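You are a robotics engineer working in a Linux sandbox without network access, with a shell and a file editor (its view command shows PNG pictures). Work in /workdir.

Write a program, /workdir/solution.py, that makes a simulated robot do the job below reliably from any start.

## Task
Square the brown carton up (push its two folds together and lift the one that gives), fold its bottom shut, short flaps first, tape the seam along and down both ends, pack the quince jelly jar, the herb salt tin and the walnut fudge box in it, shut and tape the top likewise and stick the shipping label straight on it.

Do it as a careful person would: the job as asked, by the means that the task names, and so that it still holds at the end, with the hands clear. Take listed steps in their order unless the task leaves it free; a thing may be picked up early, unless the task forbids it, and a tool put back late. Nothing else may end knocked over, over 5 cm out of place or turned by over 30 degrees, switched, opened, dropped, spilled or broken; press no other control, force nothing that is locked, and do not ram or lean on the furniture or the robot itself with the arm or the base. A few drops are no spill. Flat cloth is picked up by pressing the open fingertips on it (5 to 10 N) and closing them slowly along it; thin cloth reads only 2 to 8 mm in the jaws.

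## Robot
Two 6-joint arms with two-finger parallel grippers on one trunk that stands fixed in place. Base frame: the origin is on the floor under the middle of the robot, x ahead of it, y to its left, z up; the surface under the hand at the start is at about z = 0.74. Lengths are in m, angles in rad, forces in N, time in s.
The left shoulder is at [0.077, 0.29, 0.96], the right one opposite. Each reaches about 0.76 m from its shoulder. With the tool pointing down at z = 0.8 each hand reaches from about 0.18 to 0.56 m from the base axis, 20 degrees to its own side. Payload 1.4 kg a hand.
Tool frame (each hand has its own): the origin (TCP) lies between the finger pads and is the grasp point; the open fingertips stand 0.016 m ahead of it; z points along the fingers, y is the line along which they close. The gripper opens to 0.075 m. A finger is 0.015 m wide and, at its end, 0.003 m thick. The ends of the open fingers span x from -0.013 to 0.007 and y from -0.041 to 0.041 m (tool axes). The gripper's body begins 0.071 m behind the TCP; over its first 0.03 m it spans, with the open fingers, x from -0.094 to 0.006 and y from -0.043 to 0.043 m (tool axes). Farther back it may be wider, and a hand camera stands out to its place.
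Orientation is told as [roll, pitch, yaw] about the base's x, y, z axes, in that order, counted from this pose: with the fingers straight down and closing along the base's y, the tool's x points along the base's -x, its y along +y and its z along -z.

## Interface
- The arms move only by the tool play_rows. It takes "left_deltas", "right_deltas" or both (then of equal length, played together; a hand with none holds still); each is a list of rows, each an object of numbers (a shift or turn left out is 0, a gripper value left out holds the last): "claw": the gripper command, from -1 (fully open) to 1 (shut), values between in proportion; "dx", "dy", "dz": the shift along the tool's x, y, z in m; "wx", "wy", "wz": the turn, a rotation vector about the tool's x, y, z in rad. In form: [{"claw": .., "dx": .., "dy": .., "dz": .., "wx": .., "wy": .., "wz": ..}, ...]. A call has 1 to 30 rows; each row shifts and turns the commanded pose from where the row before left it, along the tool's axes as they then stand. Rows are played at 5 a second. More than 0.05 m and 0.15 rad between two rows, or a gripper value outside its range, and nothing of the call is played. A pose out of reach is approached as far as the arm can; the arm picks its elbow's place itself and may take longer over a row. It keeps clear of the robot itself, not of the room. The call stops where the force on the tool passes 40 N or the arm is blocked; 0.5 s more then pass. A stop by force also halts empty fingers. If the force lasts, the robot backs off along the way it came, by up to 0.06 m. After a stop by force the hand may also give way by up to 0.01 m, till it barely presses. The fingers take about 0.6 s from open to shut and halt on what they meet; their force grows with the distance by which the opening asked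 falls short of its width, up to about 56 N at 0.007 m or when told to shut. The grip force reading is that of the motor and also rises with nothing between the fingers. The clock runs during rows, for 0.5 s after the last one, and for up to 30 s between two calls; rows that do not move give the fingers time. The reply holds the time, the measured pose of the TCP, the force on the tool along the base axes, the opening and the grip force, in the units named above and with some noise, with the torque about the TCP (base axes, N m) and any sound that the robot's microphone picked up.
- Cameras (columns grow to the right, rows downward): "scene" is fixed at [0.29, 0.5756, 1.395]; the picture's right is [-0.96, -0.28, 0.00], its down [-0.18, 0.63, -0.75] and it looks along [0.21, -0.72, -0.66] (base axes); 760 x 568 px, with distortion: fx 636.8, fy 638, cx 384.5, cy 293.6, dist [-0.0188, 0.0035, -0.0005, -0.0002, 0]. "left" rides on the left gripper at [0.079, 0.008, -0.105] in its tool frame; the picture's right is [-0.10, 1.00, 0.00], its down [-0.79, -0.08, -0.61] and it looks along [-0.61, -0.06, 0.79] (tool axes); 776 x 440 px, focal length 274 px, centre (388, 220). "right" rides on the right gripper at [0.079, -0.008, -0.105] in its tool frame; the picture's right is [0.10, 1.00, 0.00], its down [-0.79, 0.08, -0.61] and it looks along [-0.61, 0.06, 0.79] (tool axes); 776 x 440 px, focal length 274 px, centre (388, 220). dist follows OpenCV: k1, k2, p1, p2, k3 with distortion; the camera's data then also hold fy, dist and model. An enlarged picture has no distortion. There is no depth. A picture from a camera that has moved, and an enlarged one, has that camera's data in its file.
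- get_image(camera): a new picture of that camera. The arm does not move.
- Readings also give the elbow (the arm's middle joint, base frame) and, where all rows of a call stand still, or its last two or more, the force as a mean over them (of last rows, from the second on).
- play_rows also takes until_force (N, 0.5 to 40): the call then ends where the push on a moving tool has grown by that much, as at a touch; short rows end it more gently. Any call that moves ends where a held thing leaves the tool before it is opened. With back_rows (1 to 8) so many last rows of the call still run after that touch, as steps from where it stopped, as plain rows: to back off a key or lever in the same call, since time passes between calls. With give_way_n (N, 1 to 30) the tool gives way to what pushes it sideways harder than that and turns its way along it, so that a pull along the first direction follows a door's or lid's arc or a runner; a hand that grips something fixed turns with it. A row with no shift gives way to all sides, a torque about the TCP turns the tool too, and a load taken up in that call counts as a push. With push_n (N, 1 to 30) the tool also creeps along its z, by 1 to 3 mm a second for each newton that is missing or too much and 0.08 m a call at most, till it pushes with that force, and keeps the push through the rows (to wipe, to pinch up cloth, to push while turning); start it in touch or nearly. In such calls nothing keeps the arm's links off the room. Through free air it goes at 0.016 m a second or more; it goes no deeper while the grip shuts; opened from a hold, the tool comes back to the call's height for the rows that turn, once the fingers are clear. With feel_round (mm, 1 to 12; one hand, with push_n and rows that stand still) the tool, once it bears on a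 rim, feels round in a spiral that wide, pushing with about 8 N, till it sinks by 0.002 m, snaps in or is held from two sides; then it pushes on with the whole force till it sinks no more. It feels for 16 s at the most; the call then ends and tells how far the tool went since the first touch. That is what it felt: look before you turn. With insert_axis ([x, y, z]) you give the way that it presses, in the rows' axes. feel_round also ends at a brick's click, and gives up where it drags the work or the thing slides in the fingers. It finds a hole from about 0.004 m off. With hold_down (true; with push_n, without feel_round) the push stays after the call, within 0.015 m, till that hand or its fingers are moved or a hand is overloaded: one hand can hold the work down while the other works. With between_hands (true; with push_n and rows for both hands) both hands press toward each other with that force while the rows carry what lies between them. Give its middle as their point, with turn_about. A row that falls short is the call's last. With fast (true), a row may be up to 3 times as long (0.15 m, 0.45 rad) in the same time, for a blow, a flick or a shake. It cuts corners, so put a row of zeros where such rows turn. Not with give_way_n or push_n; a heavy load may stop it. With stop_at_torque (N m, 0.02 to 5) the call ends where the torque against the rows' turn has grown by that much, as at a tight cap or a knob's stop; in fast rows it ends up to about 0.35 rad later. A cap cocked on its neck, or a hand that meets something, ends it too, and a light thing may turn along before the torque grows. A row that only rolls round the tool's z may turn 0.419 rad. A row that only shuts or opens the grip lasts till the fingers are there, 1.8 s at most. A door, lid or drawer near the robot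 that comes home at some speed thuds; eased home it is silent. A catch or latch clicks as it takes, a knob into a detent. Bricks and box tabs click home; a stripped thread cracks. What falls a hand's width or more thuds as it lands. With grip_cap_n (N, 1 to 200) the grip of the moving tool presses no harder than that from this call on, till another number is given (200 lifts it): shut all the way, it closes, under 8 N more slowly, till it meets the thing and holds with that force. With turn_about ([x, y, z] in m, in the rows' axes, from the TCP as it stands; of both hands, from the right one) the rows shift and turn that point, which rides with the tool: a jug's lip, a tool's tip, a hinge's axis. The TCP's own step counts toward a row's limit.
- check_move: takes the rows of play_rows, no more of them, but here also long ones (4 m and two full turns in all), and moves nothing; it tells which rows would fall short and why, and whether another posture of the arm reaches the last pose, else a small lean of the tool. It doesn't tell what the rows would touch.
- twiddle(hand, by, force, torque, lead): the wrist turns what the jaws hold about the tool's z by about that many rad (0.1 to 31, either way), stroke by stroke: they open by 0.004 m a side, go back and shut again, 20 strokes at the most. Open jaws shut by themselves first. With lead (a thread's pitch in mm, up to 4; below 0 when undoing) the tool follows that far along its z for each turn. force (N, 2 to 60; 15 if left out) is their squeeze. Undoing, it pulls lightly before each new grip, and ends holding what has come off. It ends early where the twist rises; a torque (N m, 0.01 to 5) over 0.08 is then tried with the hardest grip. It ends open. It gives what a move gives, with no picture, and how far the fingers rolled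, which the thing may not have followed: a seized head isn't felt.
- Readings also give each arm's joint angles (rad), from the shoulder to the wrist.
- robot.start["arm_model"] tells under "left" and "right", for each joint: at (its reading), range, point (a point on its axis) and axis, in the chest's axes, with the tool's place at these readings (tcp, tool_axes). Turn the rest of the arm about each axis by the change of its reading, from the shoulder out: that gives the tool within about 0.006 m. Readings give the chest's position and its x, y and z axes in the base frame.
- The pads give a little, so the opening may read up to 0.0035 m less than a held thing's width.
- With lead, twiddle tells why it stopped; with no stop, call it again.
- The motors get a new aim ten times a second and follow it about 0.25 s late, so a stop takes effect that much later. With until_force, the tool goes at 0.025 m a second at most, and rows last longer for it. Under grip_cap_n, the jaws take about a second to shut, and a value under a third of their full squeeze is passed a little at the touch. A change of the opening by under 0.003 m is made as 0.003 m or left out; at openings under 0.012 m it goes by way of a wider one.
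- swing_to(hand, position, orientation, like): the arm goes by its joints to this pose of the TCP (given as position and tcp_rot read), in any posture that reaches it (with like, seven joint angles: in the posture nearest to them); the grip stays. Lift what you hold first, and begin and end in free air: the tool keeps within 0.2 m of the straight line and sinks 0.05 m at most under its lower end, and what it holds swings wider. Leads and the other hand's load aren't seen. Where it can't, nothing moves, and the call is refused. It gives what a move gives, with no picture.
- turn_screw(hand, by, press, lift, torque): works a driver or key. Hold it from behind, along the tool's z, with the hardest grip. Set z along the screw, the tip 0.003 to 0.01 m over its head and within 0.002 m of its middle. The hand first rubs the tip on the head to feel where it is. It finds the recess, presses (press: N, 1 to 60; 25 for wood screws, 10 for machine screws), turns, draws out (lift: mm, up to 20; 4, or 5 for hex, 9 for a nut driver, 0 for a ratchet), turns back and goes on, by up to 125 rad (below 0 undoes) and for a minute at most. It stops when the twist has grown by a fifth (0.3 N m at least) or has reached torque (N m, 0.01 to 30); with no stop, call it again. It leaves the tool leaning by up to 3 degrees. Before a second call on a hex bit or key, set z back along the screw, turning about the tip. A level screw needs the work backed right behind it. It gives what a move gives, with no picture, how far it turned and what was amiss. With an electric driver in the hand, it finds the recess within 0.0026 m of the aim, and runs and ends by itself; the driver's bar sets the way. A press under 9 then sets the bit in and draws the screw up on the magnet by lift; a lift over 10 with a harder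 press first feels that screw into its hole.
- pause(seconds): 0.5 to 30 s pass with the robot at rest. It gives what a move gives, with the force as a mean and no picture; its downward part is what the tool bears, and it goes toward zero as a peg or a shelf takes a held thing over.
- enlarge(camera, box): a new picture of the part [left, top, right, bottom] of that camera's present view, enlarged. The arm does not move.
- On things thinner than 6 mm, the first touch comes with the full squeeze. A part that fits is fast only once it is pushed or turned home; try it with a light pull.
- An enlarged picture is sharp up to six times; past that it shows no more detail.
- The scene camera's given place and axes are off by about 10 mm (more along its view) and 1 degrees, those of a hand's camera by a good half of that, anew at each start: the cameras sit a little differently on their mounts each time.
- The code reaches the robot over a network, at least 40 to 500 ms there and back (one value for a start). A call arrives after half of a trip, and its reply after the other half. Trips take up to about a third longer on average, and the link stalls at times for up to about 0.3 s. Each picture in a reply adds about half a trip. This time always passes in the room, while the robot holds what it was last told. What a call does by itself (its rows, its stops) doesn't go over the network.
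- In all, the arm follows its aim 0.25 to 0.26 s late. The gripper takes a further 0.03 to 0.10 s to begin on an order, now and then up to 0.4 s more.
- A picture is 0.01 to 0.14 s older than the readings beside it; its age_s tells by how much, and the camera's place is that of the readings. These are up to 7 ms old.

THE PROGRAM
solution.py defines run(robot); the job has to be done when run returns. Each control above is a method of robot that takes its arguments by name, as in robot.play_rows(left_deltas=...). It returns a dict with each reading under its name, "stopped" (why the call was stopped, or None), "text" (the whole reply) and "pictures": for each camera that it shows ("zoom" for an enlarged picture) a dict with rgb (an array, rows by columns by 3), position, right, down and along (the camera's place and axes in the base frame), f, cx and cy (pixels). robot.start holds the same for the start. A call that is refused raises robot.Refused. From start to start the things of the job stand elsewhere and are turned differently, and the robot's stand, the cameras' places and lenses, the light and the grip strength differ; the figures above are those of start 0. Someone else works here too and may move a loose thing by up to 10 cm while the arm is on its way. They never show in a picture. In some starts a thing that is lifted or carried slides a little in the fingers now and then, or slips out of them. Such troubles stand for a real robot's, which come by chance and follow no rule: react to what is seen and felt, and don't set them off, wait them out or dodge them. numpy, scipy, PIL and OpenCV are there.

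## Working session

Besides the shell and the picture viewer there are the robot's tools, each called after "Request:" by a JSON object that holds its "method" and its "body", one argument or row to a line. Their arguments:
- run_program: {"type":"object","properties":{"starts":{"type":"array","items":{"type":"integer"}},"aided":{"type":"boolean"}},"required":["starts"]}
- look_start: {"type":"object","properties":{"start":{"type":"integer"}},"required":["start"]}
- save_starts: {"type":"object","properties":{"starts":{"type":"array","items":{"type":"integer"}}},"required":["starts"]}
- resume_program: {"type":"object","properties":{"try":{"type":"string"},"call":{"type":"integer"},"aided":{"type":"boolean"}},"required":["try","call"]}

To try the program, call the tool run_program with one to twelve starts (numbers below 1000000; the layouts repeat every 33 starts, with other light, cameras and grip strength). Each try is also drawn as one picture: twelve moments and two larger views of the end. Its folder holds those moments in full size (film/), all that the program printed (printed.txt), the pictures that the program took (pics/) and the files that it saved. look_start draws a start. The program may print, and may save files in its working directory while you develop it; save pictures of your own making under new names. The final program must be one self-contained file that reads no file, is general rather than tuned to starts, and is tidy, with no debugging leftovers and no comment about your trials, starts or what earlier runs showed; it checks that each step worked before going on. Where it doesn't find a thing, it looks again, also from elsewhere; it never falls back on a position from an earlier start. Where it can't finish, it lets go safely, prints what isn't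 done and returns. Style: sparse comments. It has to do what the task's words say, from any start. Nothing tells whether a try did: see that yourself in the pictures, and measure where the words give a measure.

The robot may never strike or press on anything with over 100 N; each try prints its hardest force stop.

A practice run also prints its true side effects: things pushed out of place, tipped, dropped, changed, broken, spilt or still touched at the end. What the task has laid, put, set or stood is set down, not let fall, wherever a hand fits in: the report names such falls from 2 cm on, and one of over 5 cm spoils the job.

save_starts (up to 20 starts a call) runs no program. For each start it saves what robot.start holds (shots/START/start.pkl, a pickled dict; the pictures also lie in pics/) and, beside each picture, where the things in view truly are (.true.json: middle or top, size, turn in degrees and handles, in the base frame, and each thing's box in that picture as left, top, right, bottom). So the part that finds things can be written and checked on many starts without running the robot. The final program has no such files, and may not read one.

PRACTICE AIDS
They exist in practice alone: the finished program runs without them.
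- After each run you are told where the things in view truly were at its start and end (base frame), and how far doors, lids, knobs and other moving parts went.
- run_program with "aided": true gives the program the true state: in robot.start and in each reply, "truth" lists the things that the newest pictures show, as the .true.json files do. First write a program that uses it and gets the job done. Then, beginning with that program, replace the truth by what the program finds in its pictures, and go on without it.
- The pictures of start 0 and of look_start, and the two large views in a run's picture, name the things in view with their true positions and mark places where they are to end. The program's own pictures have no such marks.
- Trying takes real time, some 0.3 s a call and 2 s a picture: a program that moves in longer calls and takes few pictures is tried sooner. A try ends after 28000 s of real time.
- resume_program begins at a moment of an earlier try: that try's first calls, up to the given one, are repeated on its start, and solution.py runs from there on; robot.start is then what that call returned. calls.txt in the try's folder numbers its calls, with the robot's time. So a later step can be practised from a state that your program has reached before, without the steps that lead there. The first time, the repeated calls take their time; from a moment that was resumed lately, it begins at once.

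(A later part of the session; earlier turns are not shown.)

```bash
cd /workdir && cat src/m_job.py
```

```text
# ---------------------------------------------------------------- the job

VISITS = (('right', [.3, .8, -.8]), ('left', [.3, -.8, -.7]), ('right', [.6, .2, -1]))


class Job(Rig):
    """The arms, and what is known of the things on the table."""

    def __init__(self, robot):
        super().__init__(robot)
        self.places, self.carton, self.outcomes, self.views = {}, None, (), []
        self.table = self.width = self.home = self.label = None
        self.movable = {'carton', 'gun', *GOODS}

    def survey(self):
        views, angles, scenes = look_around(self)
        flat = calibrate(self, views, angles)
        self.believe(Carton(planar(*flat), FLAT))
        parts = flat_carton(flat)
        for name, middle in (('gun', (.42, -.48)), *((name, (.47, .1)) for name in (*GOODS, 'label'))):
            x = find(views[::2], name, middle, 0.28)[0]
            x = fit(views, appearance(name), x, (.01, .01, .1), (.005, .003))[0]
            self.note(name, planar(*x))
            parts += appearance(name)(x)
        self.scene_fix = align_scene(scenes, parts, self.carton.middle())
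        self.table, self.width, self.things['others'] = map_table(views, self.things, self.carton.middle()[:2])

    def on_table(self, P):
        """How far the points lie inside the table's edges."""
        x, y, _ = np.moveaxis(apply(inv(self.table), P), -1, 0)
        return np.minimum(x, np.minimum(y, self.width - y))

    def room(self, P, without=()):
        """How far the points lie from all things."""
        return np.min([distance(solid, P) for name, solid in self.solids(None, without).items() if name != 'table'], 0)

    def believe(self, carton):
        self.carton, self.things['carton'] = carton, carton.solids()

    def note(self, name, T):
        if name == 'label':
            T = T @ pose(rz(np.pi * (T[0, 0] < 0)))
            self.things['sheet'] = {'': box(T, [-.06, -.042, .055], [.06, .042, .088])}
        self.places[name], self.things[name] = T, solids_of(name, T)

    def glance(self, around):
        """Views of the points from the scene camera, and from each hand that happens to have them in sight."""
        views = [self.view('scene', around)]
        for hand, arm in self.arms.items():
            Y = apply(inv(arm.now() @ arm.mount @ arm.lens), around)
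            if (np.abs(Y[:, :2]) < Y[:, 2:] * [1.3, .75]).all(1).mean() > 0.3:
                views.append(self.view(hand))
        return views

    def visit(self, hand, target, direction, distance):
        """A view of the target from a free hand, which then goes back; none if it cannot get there."""
        back = self[hand].aim
        if self[hand].push.any() or len(self[hand].load):
            return []
        try:
            self.travel(**{hand: view_pose(self, hand, target, direction, distance)})
        except Failed:
            return []
        view = self.view(hand)
        self.travel(**{hand: back})
        return [view]

    def see(self, name, hand, closely=False):
        """Finds a loose thing again, first where it was, then all round, from other sides and tipped over."""
        def search(look, radius):
            found, share = find(views, look, x[:2], radius)
            taken = any(distance(self.things[other][''], [*found[:2], TABLE + .02]) < 0.01
                        for other in GOODS if other != name and other in self.things and other in self.places)
            return found, share * (not taken), look

        look = 'lying ' + name if lies(self.places[name]) else name
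        T = self.places[name] @ inv(LYING.get(look, np.eye(4)))
        x, middle = np.r_[T[:2, 3], heading(T[:3, 0])], T[:3, 3] + EZ * 0.04
        views = self.visit(hand, middle, [.4, 0, -1], 0.22) if closely else [self.view(hand)]
        found, share = locate(views, look, x)
        for radius, side in ((.12, None), (.15, 0), (.25, .5), (.25, -.5)):
            if share > 0.5:
                break
            views += [self.view('scene', middle + shell([-radius] * 3, [radius] * 3, 1))] if side is None else \
                self.visit(hand, middle, [.4, side, -1], 0.36)
            looks = [look] if side is None else [look for look in (name, 'lying ' + name) if look in SYMMETRY]
            found, share, look = max((search(look, radius) for look in looks), key=lambda result: result[1])
        need(share > 0.35, f'the {name} is not to be seen')
        yaw = x[2] + (wrap(found[2] - x[2], SYMMETRY[look]) if SYMMETRY[look] else 0)
        self.note(name, planar(*found[:2], yaw) @ LYING.get(look, np.eye(4)))
        return self.places[name]

    def seek(self, name, hand, spots):
        """Looks for a dropped thing round each of the spots in turn. Unseen, it stays noted at the last one."""
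        for T in spots:
            self.note(name, T)
            with suppress(Failed):
                self.see(name, hand, closely=True)
                return

    def see_carton(self, *guesses):
        """Finds the carton in one of the guessed states; looks from other sides as long as it is in doubt."""
        P, middle = guesses[0].points(), guesses[0].middle()
        self.views = views = self.glance(middle + (P - middle) * 1.7)
        visits = iter(VISITS)
        while True:
            fits = [fit_carton(views, c, 0) for c in guesses]
            if len(fits) > 1 or fits[0][1] < 0.58:
                fits += [fit_carton(views, c, 0.13) for c in guesses]
            carton, share, error = max(fits, key=lambda found: found[1])
            self.debug_fit(views, guesses, 0, carton, share, error)
            if share > 0.42:
                self.believe(carton)
            if share > 0.53 and error < 0.0035:
                break
            target = carton.middle() if share > 0.42 else middle
            more = next(filter(None, (self.visit(hand, target, direction, 0.36) for hand, direction in visits)), None)
            if not more:
                break
            views += more
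        need(share > 0.42, 'the carton is not to be seen as it should stand')
        return carton

    def expect(self, *outcomes):
        """Notes how the carton may come out of what the hands are about to do."""
        self.outcomes = outcomes

    def review(self):
        """Looks how the carton has come out."""
        self.believe(self.outcomes[0])
        self.see_carton(*self.outcomes)

    def confirm(self, within=0.008):
        """Makes sure that the carton is still where the hands were sent."""
        before = self.carton.frame
        need((np.array(gap(self.see_carton(self.carton).frame, before)) < [within, 0.08]).all(), 'the carton has moved')
        return self.carton


def let_be(rig):
    """Sets down what is held, lets go of the carton and draws the hands back."""
    rig.things['carton'] = {(k, name): solid for k, c in enumerate([rig.carton, *rig.outcomes])
                            for name, solid in c.solids().items()}
    dropped = []
    for arm in filter(Arm.lost_load, rig.arms.values()):
        name, H = arm.held
        spots = [planar(*G[:2, 3], heading(G[:3, 0])) for G in [arm.last_held, arm.now()] @ inv(H)]
        dropped.append((name, arm.hand, [*spots, rig.places[name]]))
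        rig.note(name, spots[0])
        arm.carry()
    for hand in sorted(HANDS, key=lambda hand: rig[hand].held is not None):
        arm = rig[hand]
        with suppress(Failed):
            rig.press(**{hand: 0 * EZ})
            if not arm.held:
                let_go(rig, hand, min(OPEN, arm.width + 0.025 * (arm.jaws < 0.001 < arm.width)))
            rig.move(**{hand: raised(arm.aim, .05) if arm.held else raised(arm.aim, .01) @ shift(-EZ * .05)}, step=.02)
        with suppress(Failed):
            if arm.held:
                put_down(rig, hand, rig.places[arm.held[0]])
            rig.travel(**{hand: REST[hand]})
    for name, hand, spots in dropped:
        rig.seek(name, hand, spots)
    if any(arm.lost_load() for arm in rig.arms.values()):
        let_be(rig)


def persist(rig, action, done=None, tries=5):
    """Repeats an action till its aim is seen to be reached, or it runs through; a hitch means a fresh start."""
    reason = 'it does not come out as it should'
    for _ in range(tries):
        if done and done(rig.carton):
            return
        try:
            rig.expect()
            action(rig)
            if not done:
                return
        except Failed as hitch:
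            reason = str(hitch)
            rig.debug('HITCH ' + reason)
            print(f'Starting afresh, since {reason}.')
            let_be(rig)
            rig.see_carton(rig.carton, *rig.outcomes)
    need(done and done(rig.carton), reason)


def lay_flat_open(rig):
    C, flat = rig.carton.frame, flat_goal(rig)
    if end_on(C):
        make_room(rig, flat, False, [Carton(between(C, flat, part), FLAT) for part in (.33, .67)])
        twist_flat(rig, flat)
        return
    sliding = sum(gap(flat, C)) > 0.001
    make_room(rig, flat, sliding)
    if sliding:
        slide_flat(rig, flat)
    open_up(rig)


def square(rig):
    def on_end(c):
        return abs(c.frame[2, 1]) > 0.7

    def next_step(rig):
        c = rig.carton
        if on_end(c) and at_spot(c, SPOT[False], 0.045, 30):
            square_up(rig)
        elif on_end(c):
            shift_carton(rig, SPOT[False])
        elif c.angle > rad(33):
            stand_up(rig)
            rig.mark('stood')
        else:
            lay_flat_open(rig)
            rig.mark('half')

    persist(rig, next_step, lambda c: on_end(c) and rad(85) < c.angle < rad(99), 16)


def straighten(rig, spot, *leeway):
    """Brings the carton to a spot, or as near to it as it will go."""
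    with suppress(Failed):
        persist(rig, lambda rig: shift_carton(rig, spot), lambda c: at_spot(c, spot, *leeway), 3)


def in_place(action):
    """The action, done after the carton has been brought back to its spot, if it has strayed and is still open."""
    def prepared(rig):
        place = SPOT[rig.carton.upright()], 0.022, 7
        if bend_of(rig.carton, FRONT) < 70 and not at_spot(rig.carton, *place):
            straighten(rig, *place)
            rig.travel(**REST)
        action(rig)
    return prepared


def shut(rig):
    def fold(rig):
        straighten(rig, *([SPOT[True]] if upright else [SQUARED, 0.022, 9]))
        if not fold_short_flaps(rig) and upright:
            splay(rig, FRONT)
            splay(rig, BACK)

    upright = rig.carton.upright()
    persist(rig, fold, lambda c: min(bend_of(c, flap) for flap in SHORTS) > 60)
    rig.mark('short%d' % upright)
    straighten(rig, SPOT[upright])
    persist(rig, in_place(bend_front_flap))
    persist(rig, in_place(bend_back_flap))


def seal(rig):
    try:
        persist(rig, in_place(tape))
    except Failed:
        if not (min(bend_of(rig.carton, flap) for flap in (FRONT, BACK)) > 85 and taped(rig)):
            raise


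def pack(rig):
    straighten(rig, SPOT[True])
    for name in STOWAGE:
        persist(rig, lambda rig: stow(rig, name), lambda c: name not in rig.places)


def label(rig):
    persist(rig, stick_label)
    check_label(rig)


def finish(rig):
    persist(rig, return_gun, lambda c: (np.array(gap(rig.places['gun'], rig.home)) < [0.03, 0.3]).all())
    rig.travel(**REST)


STEPS = [('look round', lambda rig: rig.survey()),
         ('lay the tape gun ready', lambda rig: persist(rig, stage_gun)),
         ('square the carton up', square),
         ('fold the bottom shut', shut),
         ('tape the bottom', seal),
         ('turn the carton over', lambda rig: persist(rig, turn_over, lambda c: turned_over(rig))),
         ('pack the goods', pack),
         ('fold the top shut', shut),
         ('tape the top', seal),
         ('stick the label on', label),
         ('put the tape gun back', finish)]


def run(robot):
    rig = Job(robot)
    for k, (_, step) in enumerate(STEPS):
        try:
            step(rig)
        except Exception as trouble:
            left = [name for name, _ in STEPS[k:]]
            with suppress(Exception):
                let_be(rig)
                finish(rig)
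                left.pop()
            print(f'Stopped, since {trouble}. Not done: {", ".join(left) or "nothing"}.')
            return
    print('The carton is packed, taped and labelled.')
```

```bash
cd /workdir && cat src/b_arm.py src/c_rig.py
```

```text
# ---------------------------------------------------------------- the arms

LOW = np.array([-2.583, -1.536, 0.035, -1.536, 0.035, -2.059])
HIGH = np.array([3.019, 2.059, 3.054, 1.536, 3.107, 2.059])
STIFFNESS = np.array([80, 80, 80, 10, 10, 10.0])
UPPER, FORE, BEND, WRIST = 0.264, 0.2523, 0.2402, 0.0737
FLANGE = np.array([0.0442, 0.0, 0.1665])
DOWN = np.diag([-1.0, 1.0, -1.0])
TIP = np.array([0.003, 0.0, 0.016])
OPEN = 0.075
LINK_POINTS = (np.linspace(.55, 1, 4), [1], np.linspace(.16, 1, 6), [.5, 1], [1])


def base_of(hand):
    return np.array([0.06, -0.3 * SIDE[hand], 0.96])


def chain(hand, q):
    """Tool pose, points along the arm from the shoulder to the wrist's motor, and the elbow's two sides."""
    s = SIDE[hand]
    q = np.moveaxis(q, -1, 0)
    H = rz(s * q[0])
    shoulder = base_of(hand) + H[..., 0] * 0.02
    elbow = shoulder + (H @ ry(q[1]))[..., 2] * UPPER
    wrist = elbow + (H @ ry(q[1] + q[2] - BEND))[..., 2] * FORE
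    F = H @ ry(q[1] + q[2] + q[3])
    end = wrist + F[..., 2] * WRIST
    R = F @ rx(s * (q[4] - np.pi / 2)) @ rz(s * q[5])
    forearm = elbow - (H @ ry(q[1] + q[2]))[..., 0] * FORE * np.sin(BEND)
    joints = (shoulder, elbow, forearm, wrist, end, end - F[..., 0] * 0.058)
    return pose(R, end + R @ FLANGE), joints, (elbow - H[..., 1] * 0.028, elbow + H[..., 1] * 0.028)


def fk(hand, q):
    return chain(hand, q)[0]


def ik(hand, T):
    """Joint angles, and how far they stay from their limits."""
    s, R = SIDE[hand], T[..., :3, :3]
    d = T[..., :3, 3] - R @ FLANGE - base_of(hand)
    swing = np.arctan2(d[..., 1], d[..., 0])
    Q = rz(-swing) @ R
    yaw = np.arcsin(np.clip(-Q[..., 1, 2], -1, 1))
    pitch = wrap(np.arctan2(Q[..., 0, 2], Q[..., 2, 2]) - 2.3) + 2.3
    M = rx(-yaw) @ ry(-pitch) @ Q
    r = np.hypot(d[..., 0], d[..., 1]) - 0.02 - WRIST * np.sin(pitch)
    z = d[..., 2] - WRIST * np.cos(pitch)
    span = np.hypot(r, z)
    bend = np.arccos(np.clip((span ** 2 - UPPER ** 2 - FORE ** 2) / (2 * UPPER * FORE), -1, 1))
    lean = np.arctan2(r, z) - np.arctan2(FORE * np.sin(bend), UPPER + FORE * np.cos(bend))
    q = np.stack([s * swing, lean, bend + BEND, pitch - lean - bend - BEND, s * yaw + np.pi / 2,
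                  s * np.arctan2(M[..., 1, 0], M[..., 0, 0])], -1)
    return q, np.minimum(np.minimum(q - LOW, HIGH - q).min(-1), (UPPER + FORE - span) * 10)


def levers(hand, q, point):
    """How a point of the tool moves with each joint."""
    P = apply(fk(hand, q[..., None, :] + np.r_[np.zeros((1, 6)), np.eye(6)] * 1e-6), point)
    return (P[..., 1:, :] - P[..., :1, :]) / 1e-6


def leaning(hand, q, push, point=TIP):
    """The angles that have to be asked of the soft joints for a push at q."""
    return q + levers(hand, q, point) @ push / STIFFNESS


# Sections of a finger: z, least x and thickness.
SECTIONS = np.array([[.016, -.002, .003], [0, -.018, .005], [-.02, -.038, .012], [-.037, -.057, .02],
                     [-.052, -.093, .025], [-.066, -.093, .025]])


def finger_points():
    points = []
    for z in (.016, .008, 0, -.008, -.016, -.025, -.034, -.043, -.052, -.064):
        x, thick = (np.interp(-z, -SECTIONS[:, 0], SECTIONS[:, k]) for k in (1, 2))
        points += [[u, y, z] for u in np.linspace(x, .007, 2 + int((.007 - x) / .016)) for y in (0, thick)]
    return np.array(points)


FINGER = finger_points()
PALM = np.vstack([shell([-.095, -.042, -.086], [.007, .042, -.062], .018),
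                  rings([-.044, 0], .029, np.arange(-.1, -.2, -.02), 10),
                  shell([.077, -.019, -.132], [.099, .019, -.11], .02),
                  [[x, 0, -.122] for x in np.arange(-.01, .08, .015)]])
SLAB = box(np.eye(4), [-.3, -.39, .8], [.163, .39, .896])
# The robot refuses a commanded pose that meets its own body; solids called 'told' are held against that pose.
FIXTURES = {'table': box(np.eye(4), [.2, -1, .6], [1.2, 1, TABLE]), 'slab': SLAB, 'told slab': SLAB,
            **{f'told {hand} base': cylinder(shift(base_of(hand)), .065, -.07, .05) for hand in HANDS}}
REST = {'left': fk('left', np.array([.3, -.75, 1.8, 1.3, 1.57, -.3])),
        'right': fk('right', np.array([.15, -.6, 1.85, 1.3, 1.57, .3]))}


def hand_points(width):
    finger = FINGER + EY * width / 2
    return np.vstack([finger, finger * [1, -1, 1], PALM])


def palm_solids(T, face):
    return [box(T, [-.095, -.042, -.086], [.007, .042, face]), box(T, [-.015, -.019, -.132], [.099, .019, -.11]),
            cylinder(T @ shift([-.044, 0, 0]), .03, -.2, -.08)]


def arm_solids(hand, q, width, footing=np.eye(4), cuts=(.016, 0, -.02, -.052)):
    T, joints, elbow = chain(hand, q)
    T, joints, elbow = footing @ T, apply(footing, joints), apply(footing, elbow)
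    solids = [rod(a, b, .042) for a, b in [*zip(joints, joints[1:]), elbow]] + palm_solids(T, cuts[-1])
    for z0, z1 in zip(cuts, cuts[1:]):
        x, thick = (np.interp(-max(z1, z0 - 0.017), -SECTIONS[:, 0], SECTIONS[:, k]) for k in (1, 2))
        solids += [box(T, [x, s * width / 2, z0], [.007, s * (width / 2 + thick), z1]) for s in (-1, 1)]
    return {f'{hand} arm {k}': solid for k, solid in enumerate(solids)}


def told(solids):
    return {'told ' + name: solid for name, solid in solids.items()}


def orientations(count=6000):
    """Rotations spread evenly (a super-Fibonacci spiral)."""
    k = np.arange(count) + 0.5
    r, s = np.sqrt(k / count), np.sqrt(1 - k / count)
    a, b = 2 * np.pi * k / np.sqrt(2), 2 * np.pi * k / 1.533751168755204
    return Rotation.from_quat(np.c_[r * np.sin(a), r * np.cos(a), s * np.sin(b), s * np.cos(b)]).as_matrix()


ORIENTATIONS = orientations()
WOBBLES = np.random.default_rng(0).normal(size=(60, 3))


def variants(R, *turns, weight=0.3):
    """R turned about each of the given axes by up to so many degrees either way, and a cost for each."""
    options = np.reshape(R, (-1, 3, 3))
    cost = np.zeros(len(options))
    for axis, most in turns:
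        angles = rad(np.linspace(-most, most, 1 + 2 * min(7, round(most / 6))))
        options = (rotv(angles[:, None] * unit(axis))[:, None] @ options).reshape(-1, 3, 3)
        cost = np.hypot(weight * angles[:, None] * (45 / most) ** 0.5, cost).ravel()
    return options, cost


class Limb:
    """Plans for one arm. Its links stand off the motors' angles by the offsets, and its base by the footing."""

    def __init__(self, hand):
        self.hand = hand
        self.adjust(np.zeros(6), np.eye(4))

    def adjust(self, offsets, footing):
        self.offsets, self.footing = offsets, footing
        self.low, self.high = LOW + np.maximum(offsets, 0), HIGH + np.minimum(offsets, 0)

    def tool(self, q):
        return self.footing @ fk(self.hand, q)

    def solve(self, T):
        """The links' angles, and how far they and the motors stay from their limits."""
        q, margin = ik(self.hand, inv(self.footing) @ T)
        return q, np.minimum(margin, np.minimum(q - self.low, self.high - q).min(-1))

    def angles(self, T):
        return self.solve(T)[0]

    def within_reach(self, T, margin=0.12):
        """The pose, with the tool tipped away from the shoulder as far as the wrist needs it."""
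        across = unit(np.cross(T[:3, 3] - base_of(self.hand), EZ))
        tipped = pose(rotv(rad(np.arange(0, 60, 2.0))[:, None] * across) @ T[:3, :3], T[:3, 3])
        return tipped[np.argmax(np.minimum(self.solve(tipped)[1], margin))]

    def solids(self, T, width, push=0 * EZ):
        """The arm with its tool at T, as it stands and as it is told to."""
        q = self.angles(T)
        return {**arm_solids(self.hand, q, width, self.footing),
                **told(arm_solids(self.hand, leaning(self.hand, q, push) - self.offsets, width))}

    def clearance(self, q, points, solids, grace=0.0, most=0.03, lean=0.0):
        """Least distance of the arm and of the tool's points from the solids, for each row of q."""
        def away(q, footing, names, most):
            T, joints, elbow = chain(self.hand, q)
            links = [a + (b - a) * t for a, b, span in zip(joints, joints[1:], LINK_POINTS) for t in span]
            T, links, least = footing @ T, apply(footing, np.stack([*elbow, *links], 1)), np.full(len(q), most)
            middle = apply(T, points.mean(0))
            for name in names:
                if name != f'told {self.hand} base':
                    least = np.minimum(least, distance(solids[name], links).min(1) - .042)
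                near = np.flatnonzero(distance(solids[name], middle) < radius + least)
                if len(near):
                    gaps = distance(solids[name], apply(T[near], points)) + grace
                    least[near] = np.minimum(least[near], gaps.min(1))
            return least

        radius = np.linalg.norm(points - points.mean(0), axis=1).max()
        guarded = {name for name in solids if name.startswith('told')}
        refused = away(q + lean - self.offsets, np.eye(4), guarded, most)
        return np.minimum(away(q, self.footing, solids.keys() - guarded, most), (refused + .006) * most / (most + .006))

    def best_of(self, options, stages, points, cost=0.0, room=0.012, grace=0.0):
        """The best way to hold the tool, and its merit (1 at best).

        stages: (frame, solids[, push]); the tool stands at frame @ option in each.
        """
        q, margin = self.solve(np.array([stage[0] for stage in stages])[:, None] @ options)
        lean = np.zeros(q.shape)
        for k, stage in enumerate(stages):
            if len(stage) > 2:
                lean[k] = leaning(self.hand, q[k], stage[2]) - q[k]
                margin[k] = np.minimum(margin[k], self.solve(self.tool(q[k] + lean[k]))[1] + 0.15)
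        reach = np.minimum(margin.min(0) / 0.3, 1)
        reach[np.abs(np.diff(q, axis=0)).max((0, 2), initial=0) > 2.5] = -1
        cost = np.broadcast_to(cost, reach.shape)
        order = np.argsort(cost - reach)
        best = (-np.inf, 0, -9.0)
        for part in np.array_split(order, 1 + len(order) // 24):
            merit = reach[part].copy()
            for k, (_, solids, *_) in enumerate(stages):
                alive = np.flatnonzero((merit - cost[part] > best[0]) & (merit > 0))
                if len(alive):
                    free = self.clearance(q[k, part[alive]], points, solids, grace, room, lean[k, part[alive]])
                    merit[alive] = np.minimum(merit[alive], free / room)
            k = np.argmax(merit - cost[part])
            if merit[k] - cost[part[k]] > best[0]:
                best = (merit[k] - cost[part[k]], part[k], merit[k])
        return best[1], best[2]

    def select(self, what, options, stages, points, cost=0.0, room=0.012):
        k, merit = self.best_of(options, stages, points, cost, room)
        need(merit > 0.1, f'the {self.hand} hand finds no way to {what}')
        return k

    def choose(self, what, stages, cost):
        """The best way to touch the origins of the stages' frames with the shut fingertips."""
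        points, options = hand_points(0), ORIENTATIONS
        grace = np.maximum(0, 0.02 - 0.4 * np.linalg.norm(points - TIP, axis=1))
        for spread in (0.1, 0.04, None):
            options = options[cost(options) < 1]
            holds = pose(options, -options @ TIP)
            k, merit = self.best_of(holds, stages, points, cost(options), 0.02, grace)
            if spread:
                options = options[k] @ rotv(np.r_[np.zeros((1, 3)), WOBBLES * spread])
        need(merit > 0.1, f'the {self.hand} hand finds no way to {what}')
        return holds[k]


def route(arm, start, goal, points, solids, room=0.022):
    """Joint angles that lead from start to goal clear of the solids, or None."""
    def ahead(q):
        """How far the wrist stays from the shoulder's upright axis, and the tool from the trunk."""
        wrist = np.sin(np.cumsum(q[:, 1:4], 1) - [0, BEND, 0]) @ [UPPER, FORE, WRIST] + 0.02
        return np.array([wrist.min(), arm.tool(q)[:, 0, 3].min()])

    def free(a, b):
        q = a + (b - a) * np.linspace(0, 1, 2 + int(np.abs((b - a) * [2, 2, 2, 1, 1, .5]).max() / .05))[1:, None]
        away = np.abs(q[:, None] - ends).max(-1)
        wanted = np.minimum(room, (tight + 0.04 * np.maximum(away - 0.1, 0)).min(1))
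        return (arm.clearance(q, points, solids) >= wanted).all() and (ahead(q) > least).all()

    ends = np.array([start, goal])
    tight = np.minimum(room, arm.clearance(ends, points, solids) - 0.002)
    least = np.minimum([0.025, 0.17], ahead(ends) - 0.01)
    if free(start, goal):
        return [start, goal]
    random = np.random.default_rng(1)
    trees = [[start], [goal]]
    parents = [[None], [None]]

    def grow(side, target, steps):
        k = int(np.argmin(np.linalg.norm(np.array(trees[side]) - target, axis=1)))
        for _ in range(steps):
            d = target - trees[side][k]
            step = trees[side][k] + d * min(1, 0.3 / max(np.linalg.norm(d), 1e-9))
            if not free(trees[side][k], step):
                break
            trees[side].append(step)
            parents[side].append(k)
            k = len(trees[side]) - 1
            if np.allclose(step, target):
                return k, True
        return k, False

    for turn in range(1500):
        side = turn % 2
        middle = start + (goal - start) * random.random() + [0, -.2, -.1, 0, 0, 0]
        target = np.clip(middle + random.normal(size=6) * min(.7, .25 + turn / 300), arm.low + .12, arm.high - .12)
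        target[2] = max(target[2], BEND + 0.35)
        k = grow(side, target, 2)[0]
        j, met = grow(1 - side, trees[side][k], 20)
        if met:
            halves = []
            for tree, parent, i in zip(trees, parents, (j, k) if side else (k, j)):
                halves.append([])
                while i is not None:
                    halves[-1].append(tree[i])
                    i = parent[i]
            path = halves[0][::-1] + halves[1][1:]
            for _ in range(2):
                short, i = [start], 0
                while i < len(path) - 1:
                    i = next((j for j in range(len(path) - 1, i + 1, -1) if free(path[i], path[j])), i + 1)
                    short.append(path[i])
                path = [a + (b - a) * t for a, b in zip(short, short[1:]) for t in (0, .3, .7)] + [goal]
            return short
    return None
# ---------------------------------------------------------------- moving

FRICTION = np.array([.006, .005, .007, .01, .012, .012])
BEARING = np.array([1, 2.7, 2.2, 1, 1, 1])
PLAY = np.array([.003, .0025, .0015, .0015, .002, .002])
FLEX, HAND_WEIGHT, HAND_CENTRE = 0.1, 12.0, np.array([-.035, 0, -.1])


def timed(poses, step, turn):
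    """Poses along a path, one a row, with a gentle start and end."""
    ends = np.r_[0, np.cumsum([max(d / step, a / turn, 1e-6) for d, a in map(gap, poses, poses[1:])])]
    for n in range(1, 999):
        k = np.arange(n)
        speed = np.minimum(1, np.minimum((k + 1) / 2, (n - k) ** 1.5 / 8))
        if speed.sum() >= ends[-1] or (n >= 3 and ends[-1] < 0.3):
            break
    places = np.interp(np.cumsum(speed) / speed.sum() * ends[-1], ends, np.arange(len(ends)))
    pieces = np.minimum(places.astype(int), len(poses) - 2)
    return [between(poses[i], poses[i + 1], t - i) for i, t in zip(pieces, places)]


class Arm(Limb):
    """One arm: turns wanted true poses and pushes into rows, allowing for offsets, friction and give."""

    def __init__(self, hand, reading):
        super().__init__(hand)
        self.point, self.mount, self.lag = TIP, np.eye(4), np.zeros(6)
        self.note(reading)
        self.carry()
        self.jaws, self.last_held = self.width, self.read
        self.lens = inv(self.read) @ camera_pose(reading['pictures'][hand])
        self.sync()

    def note(self, reading):
        roll, pitch, yaw = reading[self.hand + '_tcp_rot']
        self.read = pose(rz(yaw) @ ry(pitch) @ rx(roll) @ DOWN, reading[self.hand + '_position'])
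        self.width = reading[self.hand + '_width']

    def sync(self):
        self.trim, self.push = np.zeros(6), np.zeros(3)
        self.command, self.aim, self.doubt = self.read, self.now(), 1.0

    def state(self):
        return self.command, self.aim, self.lag, self.trim, self.push

    def restore(self, state):
        self.command, self.aim, self.lag, self.trim, self.push = state

    def realign(self):
        """After a free move, corrects the running sum of the rows by where the arm has come to rest."""
        if not self.weight:
            q = ik(self.hand, self.read)[0]
            self.command, self.doubt = between(self.command, fk(self.hand, q + self.drag(q)), self.doubt), 0.3

    def carry(self, points=(), weight=0.0, centre=TIP, held=None):
        """Notes a load: its shape and weight, and in held its name and the tool's pose on it."""
        self.load, self.weight, self.centre, self.held = np.reshape(points, (-1, 3)), weight, centre, held
        self.held_width = self.width

    def lost_load(self):
        return self.held is not None and self.width < self.held_width - 0.012

    def points(self):
        return np.vstack([hand_points(self.jaws), self.load])

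    def give(self, q, push):
        """How far the motors yield to the push and the load."""
        return leaning(self.hand, q, push, self.point) + leaning(self.hand, q, EZ * self.weight, self.centre) - 2 * q

    def own(self, q):
        return leaning(self.hand, q, EZ * HAND_WEIGHT, HAND_CENTRE) - q

    def slack(self, q, push):
        """How far the motors stand from the links."""
        return FLEX * (self.give(q, push) + self.own(q)) + self.lag * PLAY - self.offsets

    def drag(self, q):
        """How far friction and weight keep the motors from their command."""
        own = self.own(q)
        return self.lag * (FRICTION + 0.11 * np.abs(own * BEARING + self.give(q, self.push))) + 0.06 * own

    def joints(self):
        q = ik(self.hand, self.read)[0]
        return q - self.slack(q, self.push)

    def now(self):
        return self.tool(self.joints())

    def asked(self, T, push):
        """The angles to ask for, so that the tool stands at T and pushes so."""
        q = self.angles(T)
        return q + self.give(q, push) + self.slack(q, push)

    def row(self, T):
        q = self.angles(T)
        step = q - self.angles(self.aim)
        self.aim = T
        self.lag = np.clip(self.lag + step / 0.002, -1, 1)
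        self.trim = self.trim * np.exp(-np.abs(step) / 0.05)
        D = inv(self.command) @ fk(self.hand, self.asked(T, self.push) + self.drag(q) + self.trim)
        v = np.r_[D[:3, 3], logr(D[:3, :3])]
        v /= max(1, np.linalg.norm(v[:3]) / 0.0499, np.linalg.norm(v[3:]) / 0.1499)
        self.command = nudge(self.command, v)
        return dict(zip(('dx', 'dy', 'dz', 'wx', 'wy', 'wz'), map(float, v)))


class Rig:
    """Both arms, and the solids that they have to keep clear of."""

    def __init__(self, robot):
        self.robot = robot
        self.arms = {hand: Arm(hand, robot.start) for hand in HANDS}
        self.things, self.sounds = {}, []
        self.scene, self.scene_fix = robot.start['pictures']['scene'], np.eye(4)

    def __getitem__(self, hand):
        return self.arms[hand]

    def call(self, name, **arguments):
        reply = getattr(self.robot, name)(**arguments)
        if 'left_position' in reply:
            for arm in self.arms.values():
                arm.note(reply)
        self.sounds += re.findall(r'\b(?:rip|snap)\b', reply['text'])
        return reply

    def solids(self, hand=None, without=(), **more):
        """All known solids; with a hand, those of the other arm too."""
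        solids = dict(FIXTURES)
        for thing, parts in {**self.things, **more}.items():
            if thing not in without:
                solids.update({f'{thing} {name}': part for name, part in parts.items()})
        if hand:
            other = self[other_of(hand)]
            solids.update(arm_solids(other.hand, other.angles(other.aim), other.jaws, other.footing))
            solids.update(told(arm_solids(other.hand, ik(other.hand, other.command)[0], other.jaws)))
            if len(other.load):
                solids['load'] = box(other.aim, other.load.min(0), other.load.max(0))
        return solids

    def view(self, camera, around=None, margin=0.002):
        """A new picture. That of the scene is enlarged to the part that holds the given points."""
        if camera == 'scene':
            size = np.array(self.scene['rgb'].shape[1::-1])
            middle, half = size / 2, size / 2
            if around is not None:
                Y = apply(inv(self.scene_fix @ camera_pose(self.scene)), around)
                pixels = Y[:, :2] / Y[:, 2:] * self.scene['f'] + [self.scene['cx'], self.scene['cy']]
                half = half * np.clip((np.ptp(pixels, axis=0) / size).max(), 0.25, 1)
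                middle = np.clip((pixels.min(0) + pixels.max(0)) / 2, half, size - half)
            corners = [int(v) for v in np.r_[middle - half, middle + half]]
            data = self.call('enlarge', camera=camera, box=corners)['pictures']['zoom']
            T = self.scene_fix @ camera_pose(data)
        else:
            data, arm = self.call('get_image', camera=camera)['pictures'][camera], self[camera]
            arm.read = camera_pose(data) @ inv(arm.lens)
            T = arm.now() @ arm.mount @ arm.lens
        return View(camera, data, T, self.blockers(T[:3, 3], margin))

    def blockers(self, eye, margin=0.002):
        """The solids of the robot that may stand in a camera's way."""
        solids = []
        for hand, arm in self.arms.items():
            body = arm_solids(hand, arm.joints(), arm.width, arm.footing, np.linspace(.016, -.06, 12))
            solids += grown(body, margin).values()
            if len(arm.load):
                solids.append(box(arm.now(), arm.load.min(0), arm.load.max(0)))
        return [solid for solid in solids if distance(solid, eye) > 0.012]

    def play(self, paths, jaws=None, pushes=None, late=False, **options):
        """Follows a pose a row with each hand, while its push goes over to the one given."""
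        count = max(map(len, paths.values()))
        pushes = {hand: push if np.ndim(push) == 2 else np.linspace(self[hand].push, push, count + 1)[1:]
                  for hand, push in (pushes or {}).items()}
        for hand, path in paths.items():
            need(self[hand].solve(np.array(path))[1].min() > -0.02, f'the {hand} hand cannot reach')
        jaws = {hand: np.atleast_1d(widths) for hand, widths in (jaws or {}).items()}
        for hand, widths in jaws.items():
            self[hand].jaws = widths[-1]
        first = 0
        while first < count:
            rows, states = {hand + '_deltas': [] for hand in paths}, [{hand: self[hand].state() for hand in paths}]
            for arm in self.arms.values():
                arm.last_held = arm.aim
            for i in range(first, min(count, first + 30)):
                for hand, path in paths.items():
                    arm = self[hand]
                    if hand in pushes:
                        arm.push = pushes[hand][min(i, len(pushes[hand]) - 1)]
                    row = arm.row(path[min(i, len(path) - 1)])
                    if hand in jaws and (not late or i >= len(path) - 4):
                        row['claw'] = float(np.clip(1 - 2 * jaws[hand][min(i, len(jaws[hand]) - 1)] / OPEN, -1, 1))
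                    rows[hand + '_deltas'].append(row)
                states.append({hand: self[hand].state() for hand in paths})
            reply = self.call('play_rows', **rows, **options)
            if reply['stopped']:
                first += self.stopped(reply['stopped'], states, jaws)
                count = max(count, first + 2)
            else:
                first += self.played(reply['text'], states)
            need(not any(arm.lost_load() for arm in self.arms.values()), 'a thing slipped out of the fingers')

    def played(self, text, states):
        """How many rows were played: one that falls short is the last, and it may only do so by a little."""
        shorts = re.findall(r'(\w+) hand out of reach.*?row (\d+).*?short by ([\d.]+) m and ([\d.]+) rad', text)
        row = min((int(found[1]) for found in shorts), default=len(states) - 1)
        for hand, state in states[row].items():
            self[hand].restore(state)
        for hand, _, *short in shorts:
            arm, before, short = self[hand], states[row - 1][hand][0], np.array(short, float)
            missed = short @ [1, .1] / (np.dot(gap(arm.command, before), [1, .1]) + 1e-9)
            arm.command = between(arm.command, before, min(1, missed))
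            if (short > [0.025, 0.14]).any():
                arm.aim = arm.now()
                raise Failed(f'the {hand} hand fell short')
        return row

    def stopped(self, reason, states, jaws):
        """The row to go on from, if all that stopped the call was that something touched by both fingers left them."""
        found = re.search(r'row (\d+) \((\w+) hand\): the held thing left', reason)
        if found and self[found[2]].held:
            self[found[2]].held_width, self[found[2]].last_held = np.inf, self[found[2]].now()
        elif found and not any(self[hand].push.any() for hand in HANDS if hand not in states[0]):
            arm, row = self[found[2]], int(found[1])
            if not len(arm.load) and (arm.hand in jaws or arm.jaws > 0.001):
                for hand, state in states[row].items():
                    self[hand].restore((self[hand].read, *state[1:]))
                return row
        for arm in self.arms.values():
            arm.sync()
        raise Failed(f'the arm was stopped ({reason})')

    def move(self, step=0.035, turn=0.11, jaws=None, pushes=None, **goals):
        """Straight moves through the given pose or poses of each hand."""
        paths = {hand: timed([self[hand].aim, *np.reshape(goal, (-1, 4, 4))], step, turn)
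                 for hand, goal in goals.items()}
        self.play(paths, jaws, pushes)

    def together(self, goals, step=0.015, turn=0.09, jaws=None, pushes=None):
        """Like move, with the fingertips of both hands passing their poses at the same times."""
        ways = {hand: [T @ shift(TIP) for T in (self[hand].aim, *np.reshape(goal, (-1, 4, 4)))]
                for hand, goal in goals.items()}
        lengths = np.max([[max(d / step, a / turn) for d, a in map(gap, way, way[1:])] for way in ways.values()], 0)
        ends = np.r_[0, np.cumsum(lengths + 1e-6)]
        clock = [T[0, 3] for T in timed([np.eye(4), shift(EX * ends[-1])], 1, 1)]
        places = np.minimum(np.interp(clock, ends, np.arange(len(ends))), len(lengths) - 1e-9)
        self.play({hand: [between(way[int(t)], way[int(t) + 1], t % 1) @ shift(-TIP) for t in places]
                   for hand, way in ways.items()}, jaws, pushes)

    def press(self, rows=4, **pushes):
        self.play({hand: [self[hand].aim] * rows for hand in pushes}, pushes=pushes)

    def grip(self, hand, width, rows=1, **options):
        self.play({hand: [self[hand].aim] * rows}, {hand: width}, **options)

    def path_to(self, hand, goal, jaws, solids):
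        arm = self[hand]
        q, margin = arm.solve(goal)
        need(margin > 0, f'the {hand} hand cannot reach')
        points = np.vstack([arm.points(), hand_points(jaws)[:2 * len(FINGER)]])
        corners = route(arm, arm.angles(arm.aim), q, points, solids)
        need(corners, f'no free way for the {hand} hand')
        steps = [a + (b - a) * t for a, b in zip(corners, corners[1:]) for t in np.arange(12) / 12]
        return timed(list(arm.tool(np.array(steps + [q]))), 0.042, 0.13)

    def travel(self, jaws=None, without=(), **goals):
        """Takes the hands to their goals round all that is known, together where that is safe."""
        jaws = jaws or {}
        if len(goals) == 2:
            paths = {hand: self.path_to(hand, goal, jaws.get(hand, self[hand].jaws), self.solids(None, without))
                     for hand, goal in goals.items()}
            if self.apart(paths):
                self.sweep(paths, jaws)
                return
        for hand, goal in goals.items():
            path = self.path_to(hand, goal, jaws.get(hand, self[hand].jaws), self.solids(hand, without))
            self.sweep({hand: path}, jaws)

    def sweep(self, paths, jaws):
        self.play(paths, {hand: jaws[hand] for hand in paths if hand in jaws}, dict.fromkeys(paths, 0 * EZ), late=True)
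        for hand, path in paths.items():
            if len(path) > 4 and gap(self[hand].now(), self[hand].aim)[0] < 0.03:
                self[hand].realign()

    def apart(self, paths):
        arm = self['right']
        for i in range(max(map(len, paths.values()))):
            left, right = (paths[hand][min(i, len(paths[hand]) - 1)] for hand in HANDS)
            if arm.clearance(arm.angles(right)[None], arm.points(), self['left'].solids(left, OPEN))[0] < 0.025:
                return False
        return True

    def settle(self, *hands, tries=3, within=0.0022):
        """Takes out what friction has left of the way to the aim."""
        need(max(gap(self[h].now(), self[h].aim)[0] for h in hands) < 0.025, 'a hand is held up')
        for _ in range(tries):
            off = [h for h in hands if (np.array(gap(self[h].now(), self[h].aim)) > [within, 0.015]).any()]
            for arm in map(self.arms.get, off):
                miss = arm.angles(arm.aim) - arm.joints()
                onward = np.sign(miss) * arm.lag > 0.9
                large = np.abs(miss) > np.where(onward, 0.003, 0.004)
                arm.trim = np.where(large, np.where(onward, arm.trim + 0.65 * miss, -0.3 * miss), arm.trim)
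                arm.lag = np.where(large, np.sign(miss), arm.lag)
            if off:
                self.play({hand: [self[hand].aim] * 2 for hand in off})


def other_of(hand):
    return 'left' if hand == 'right' else 'right'
```

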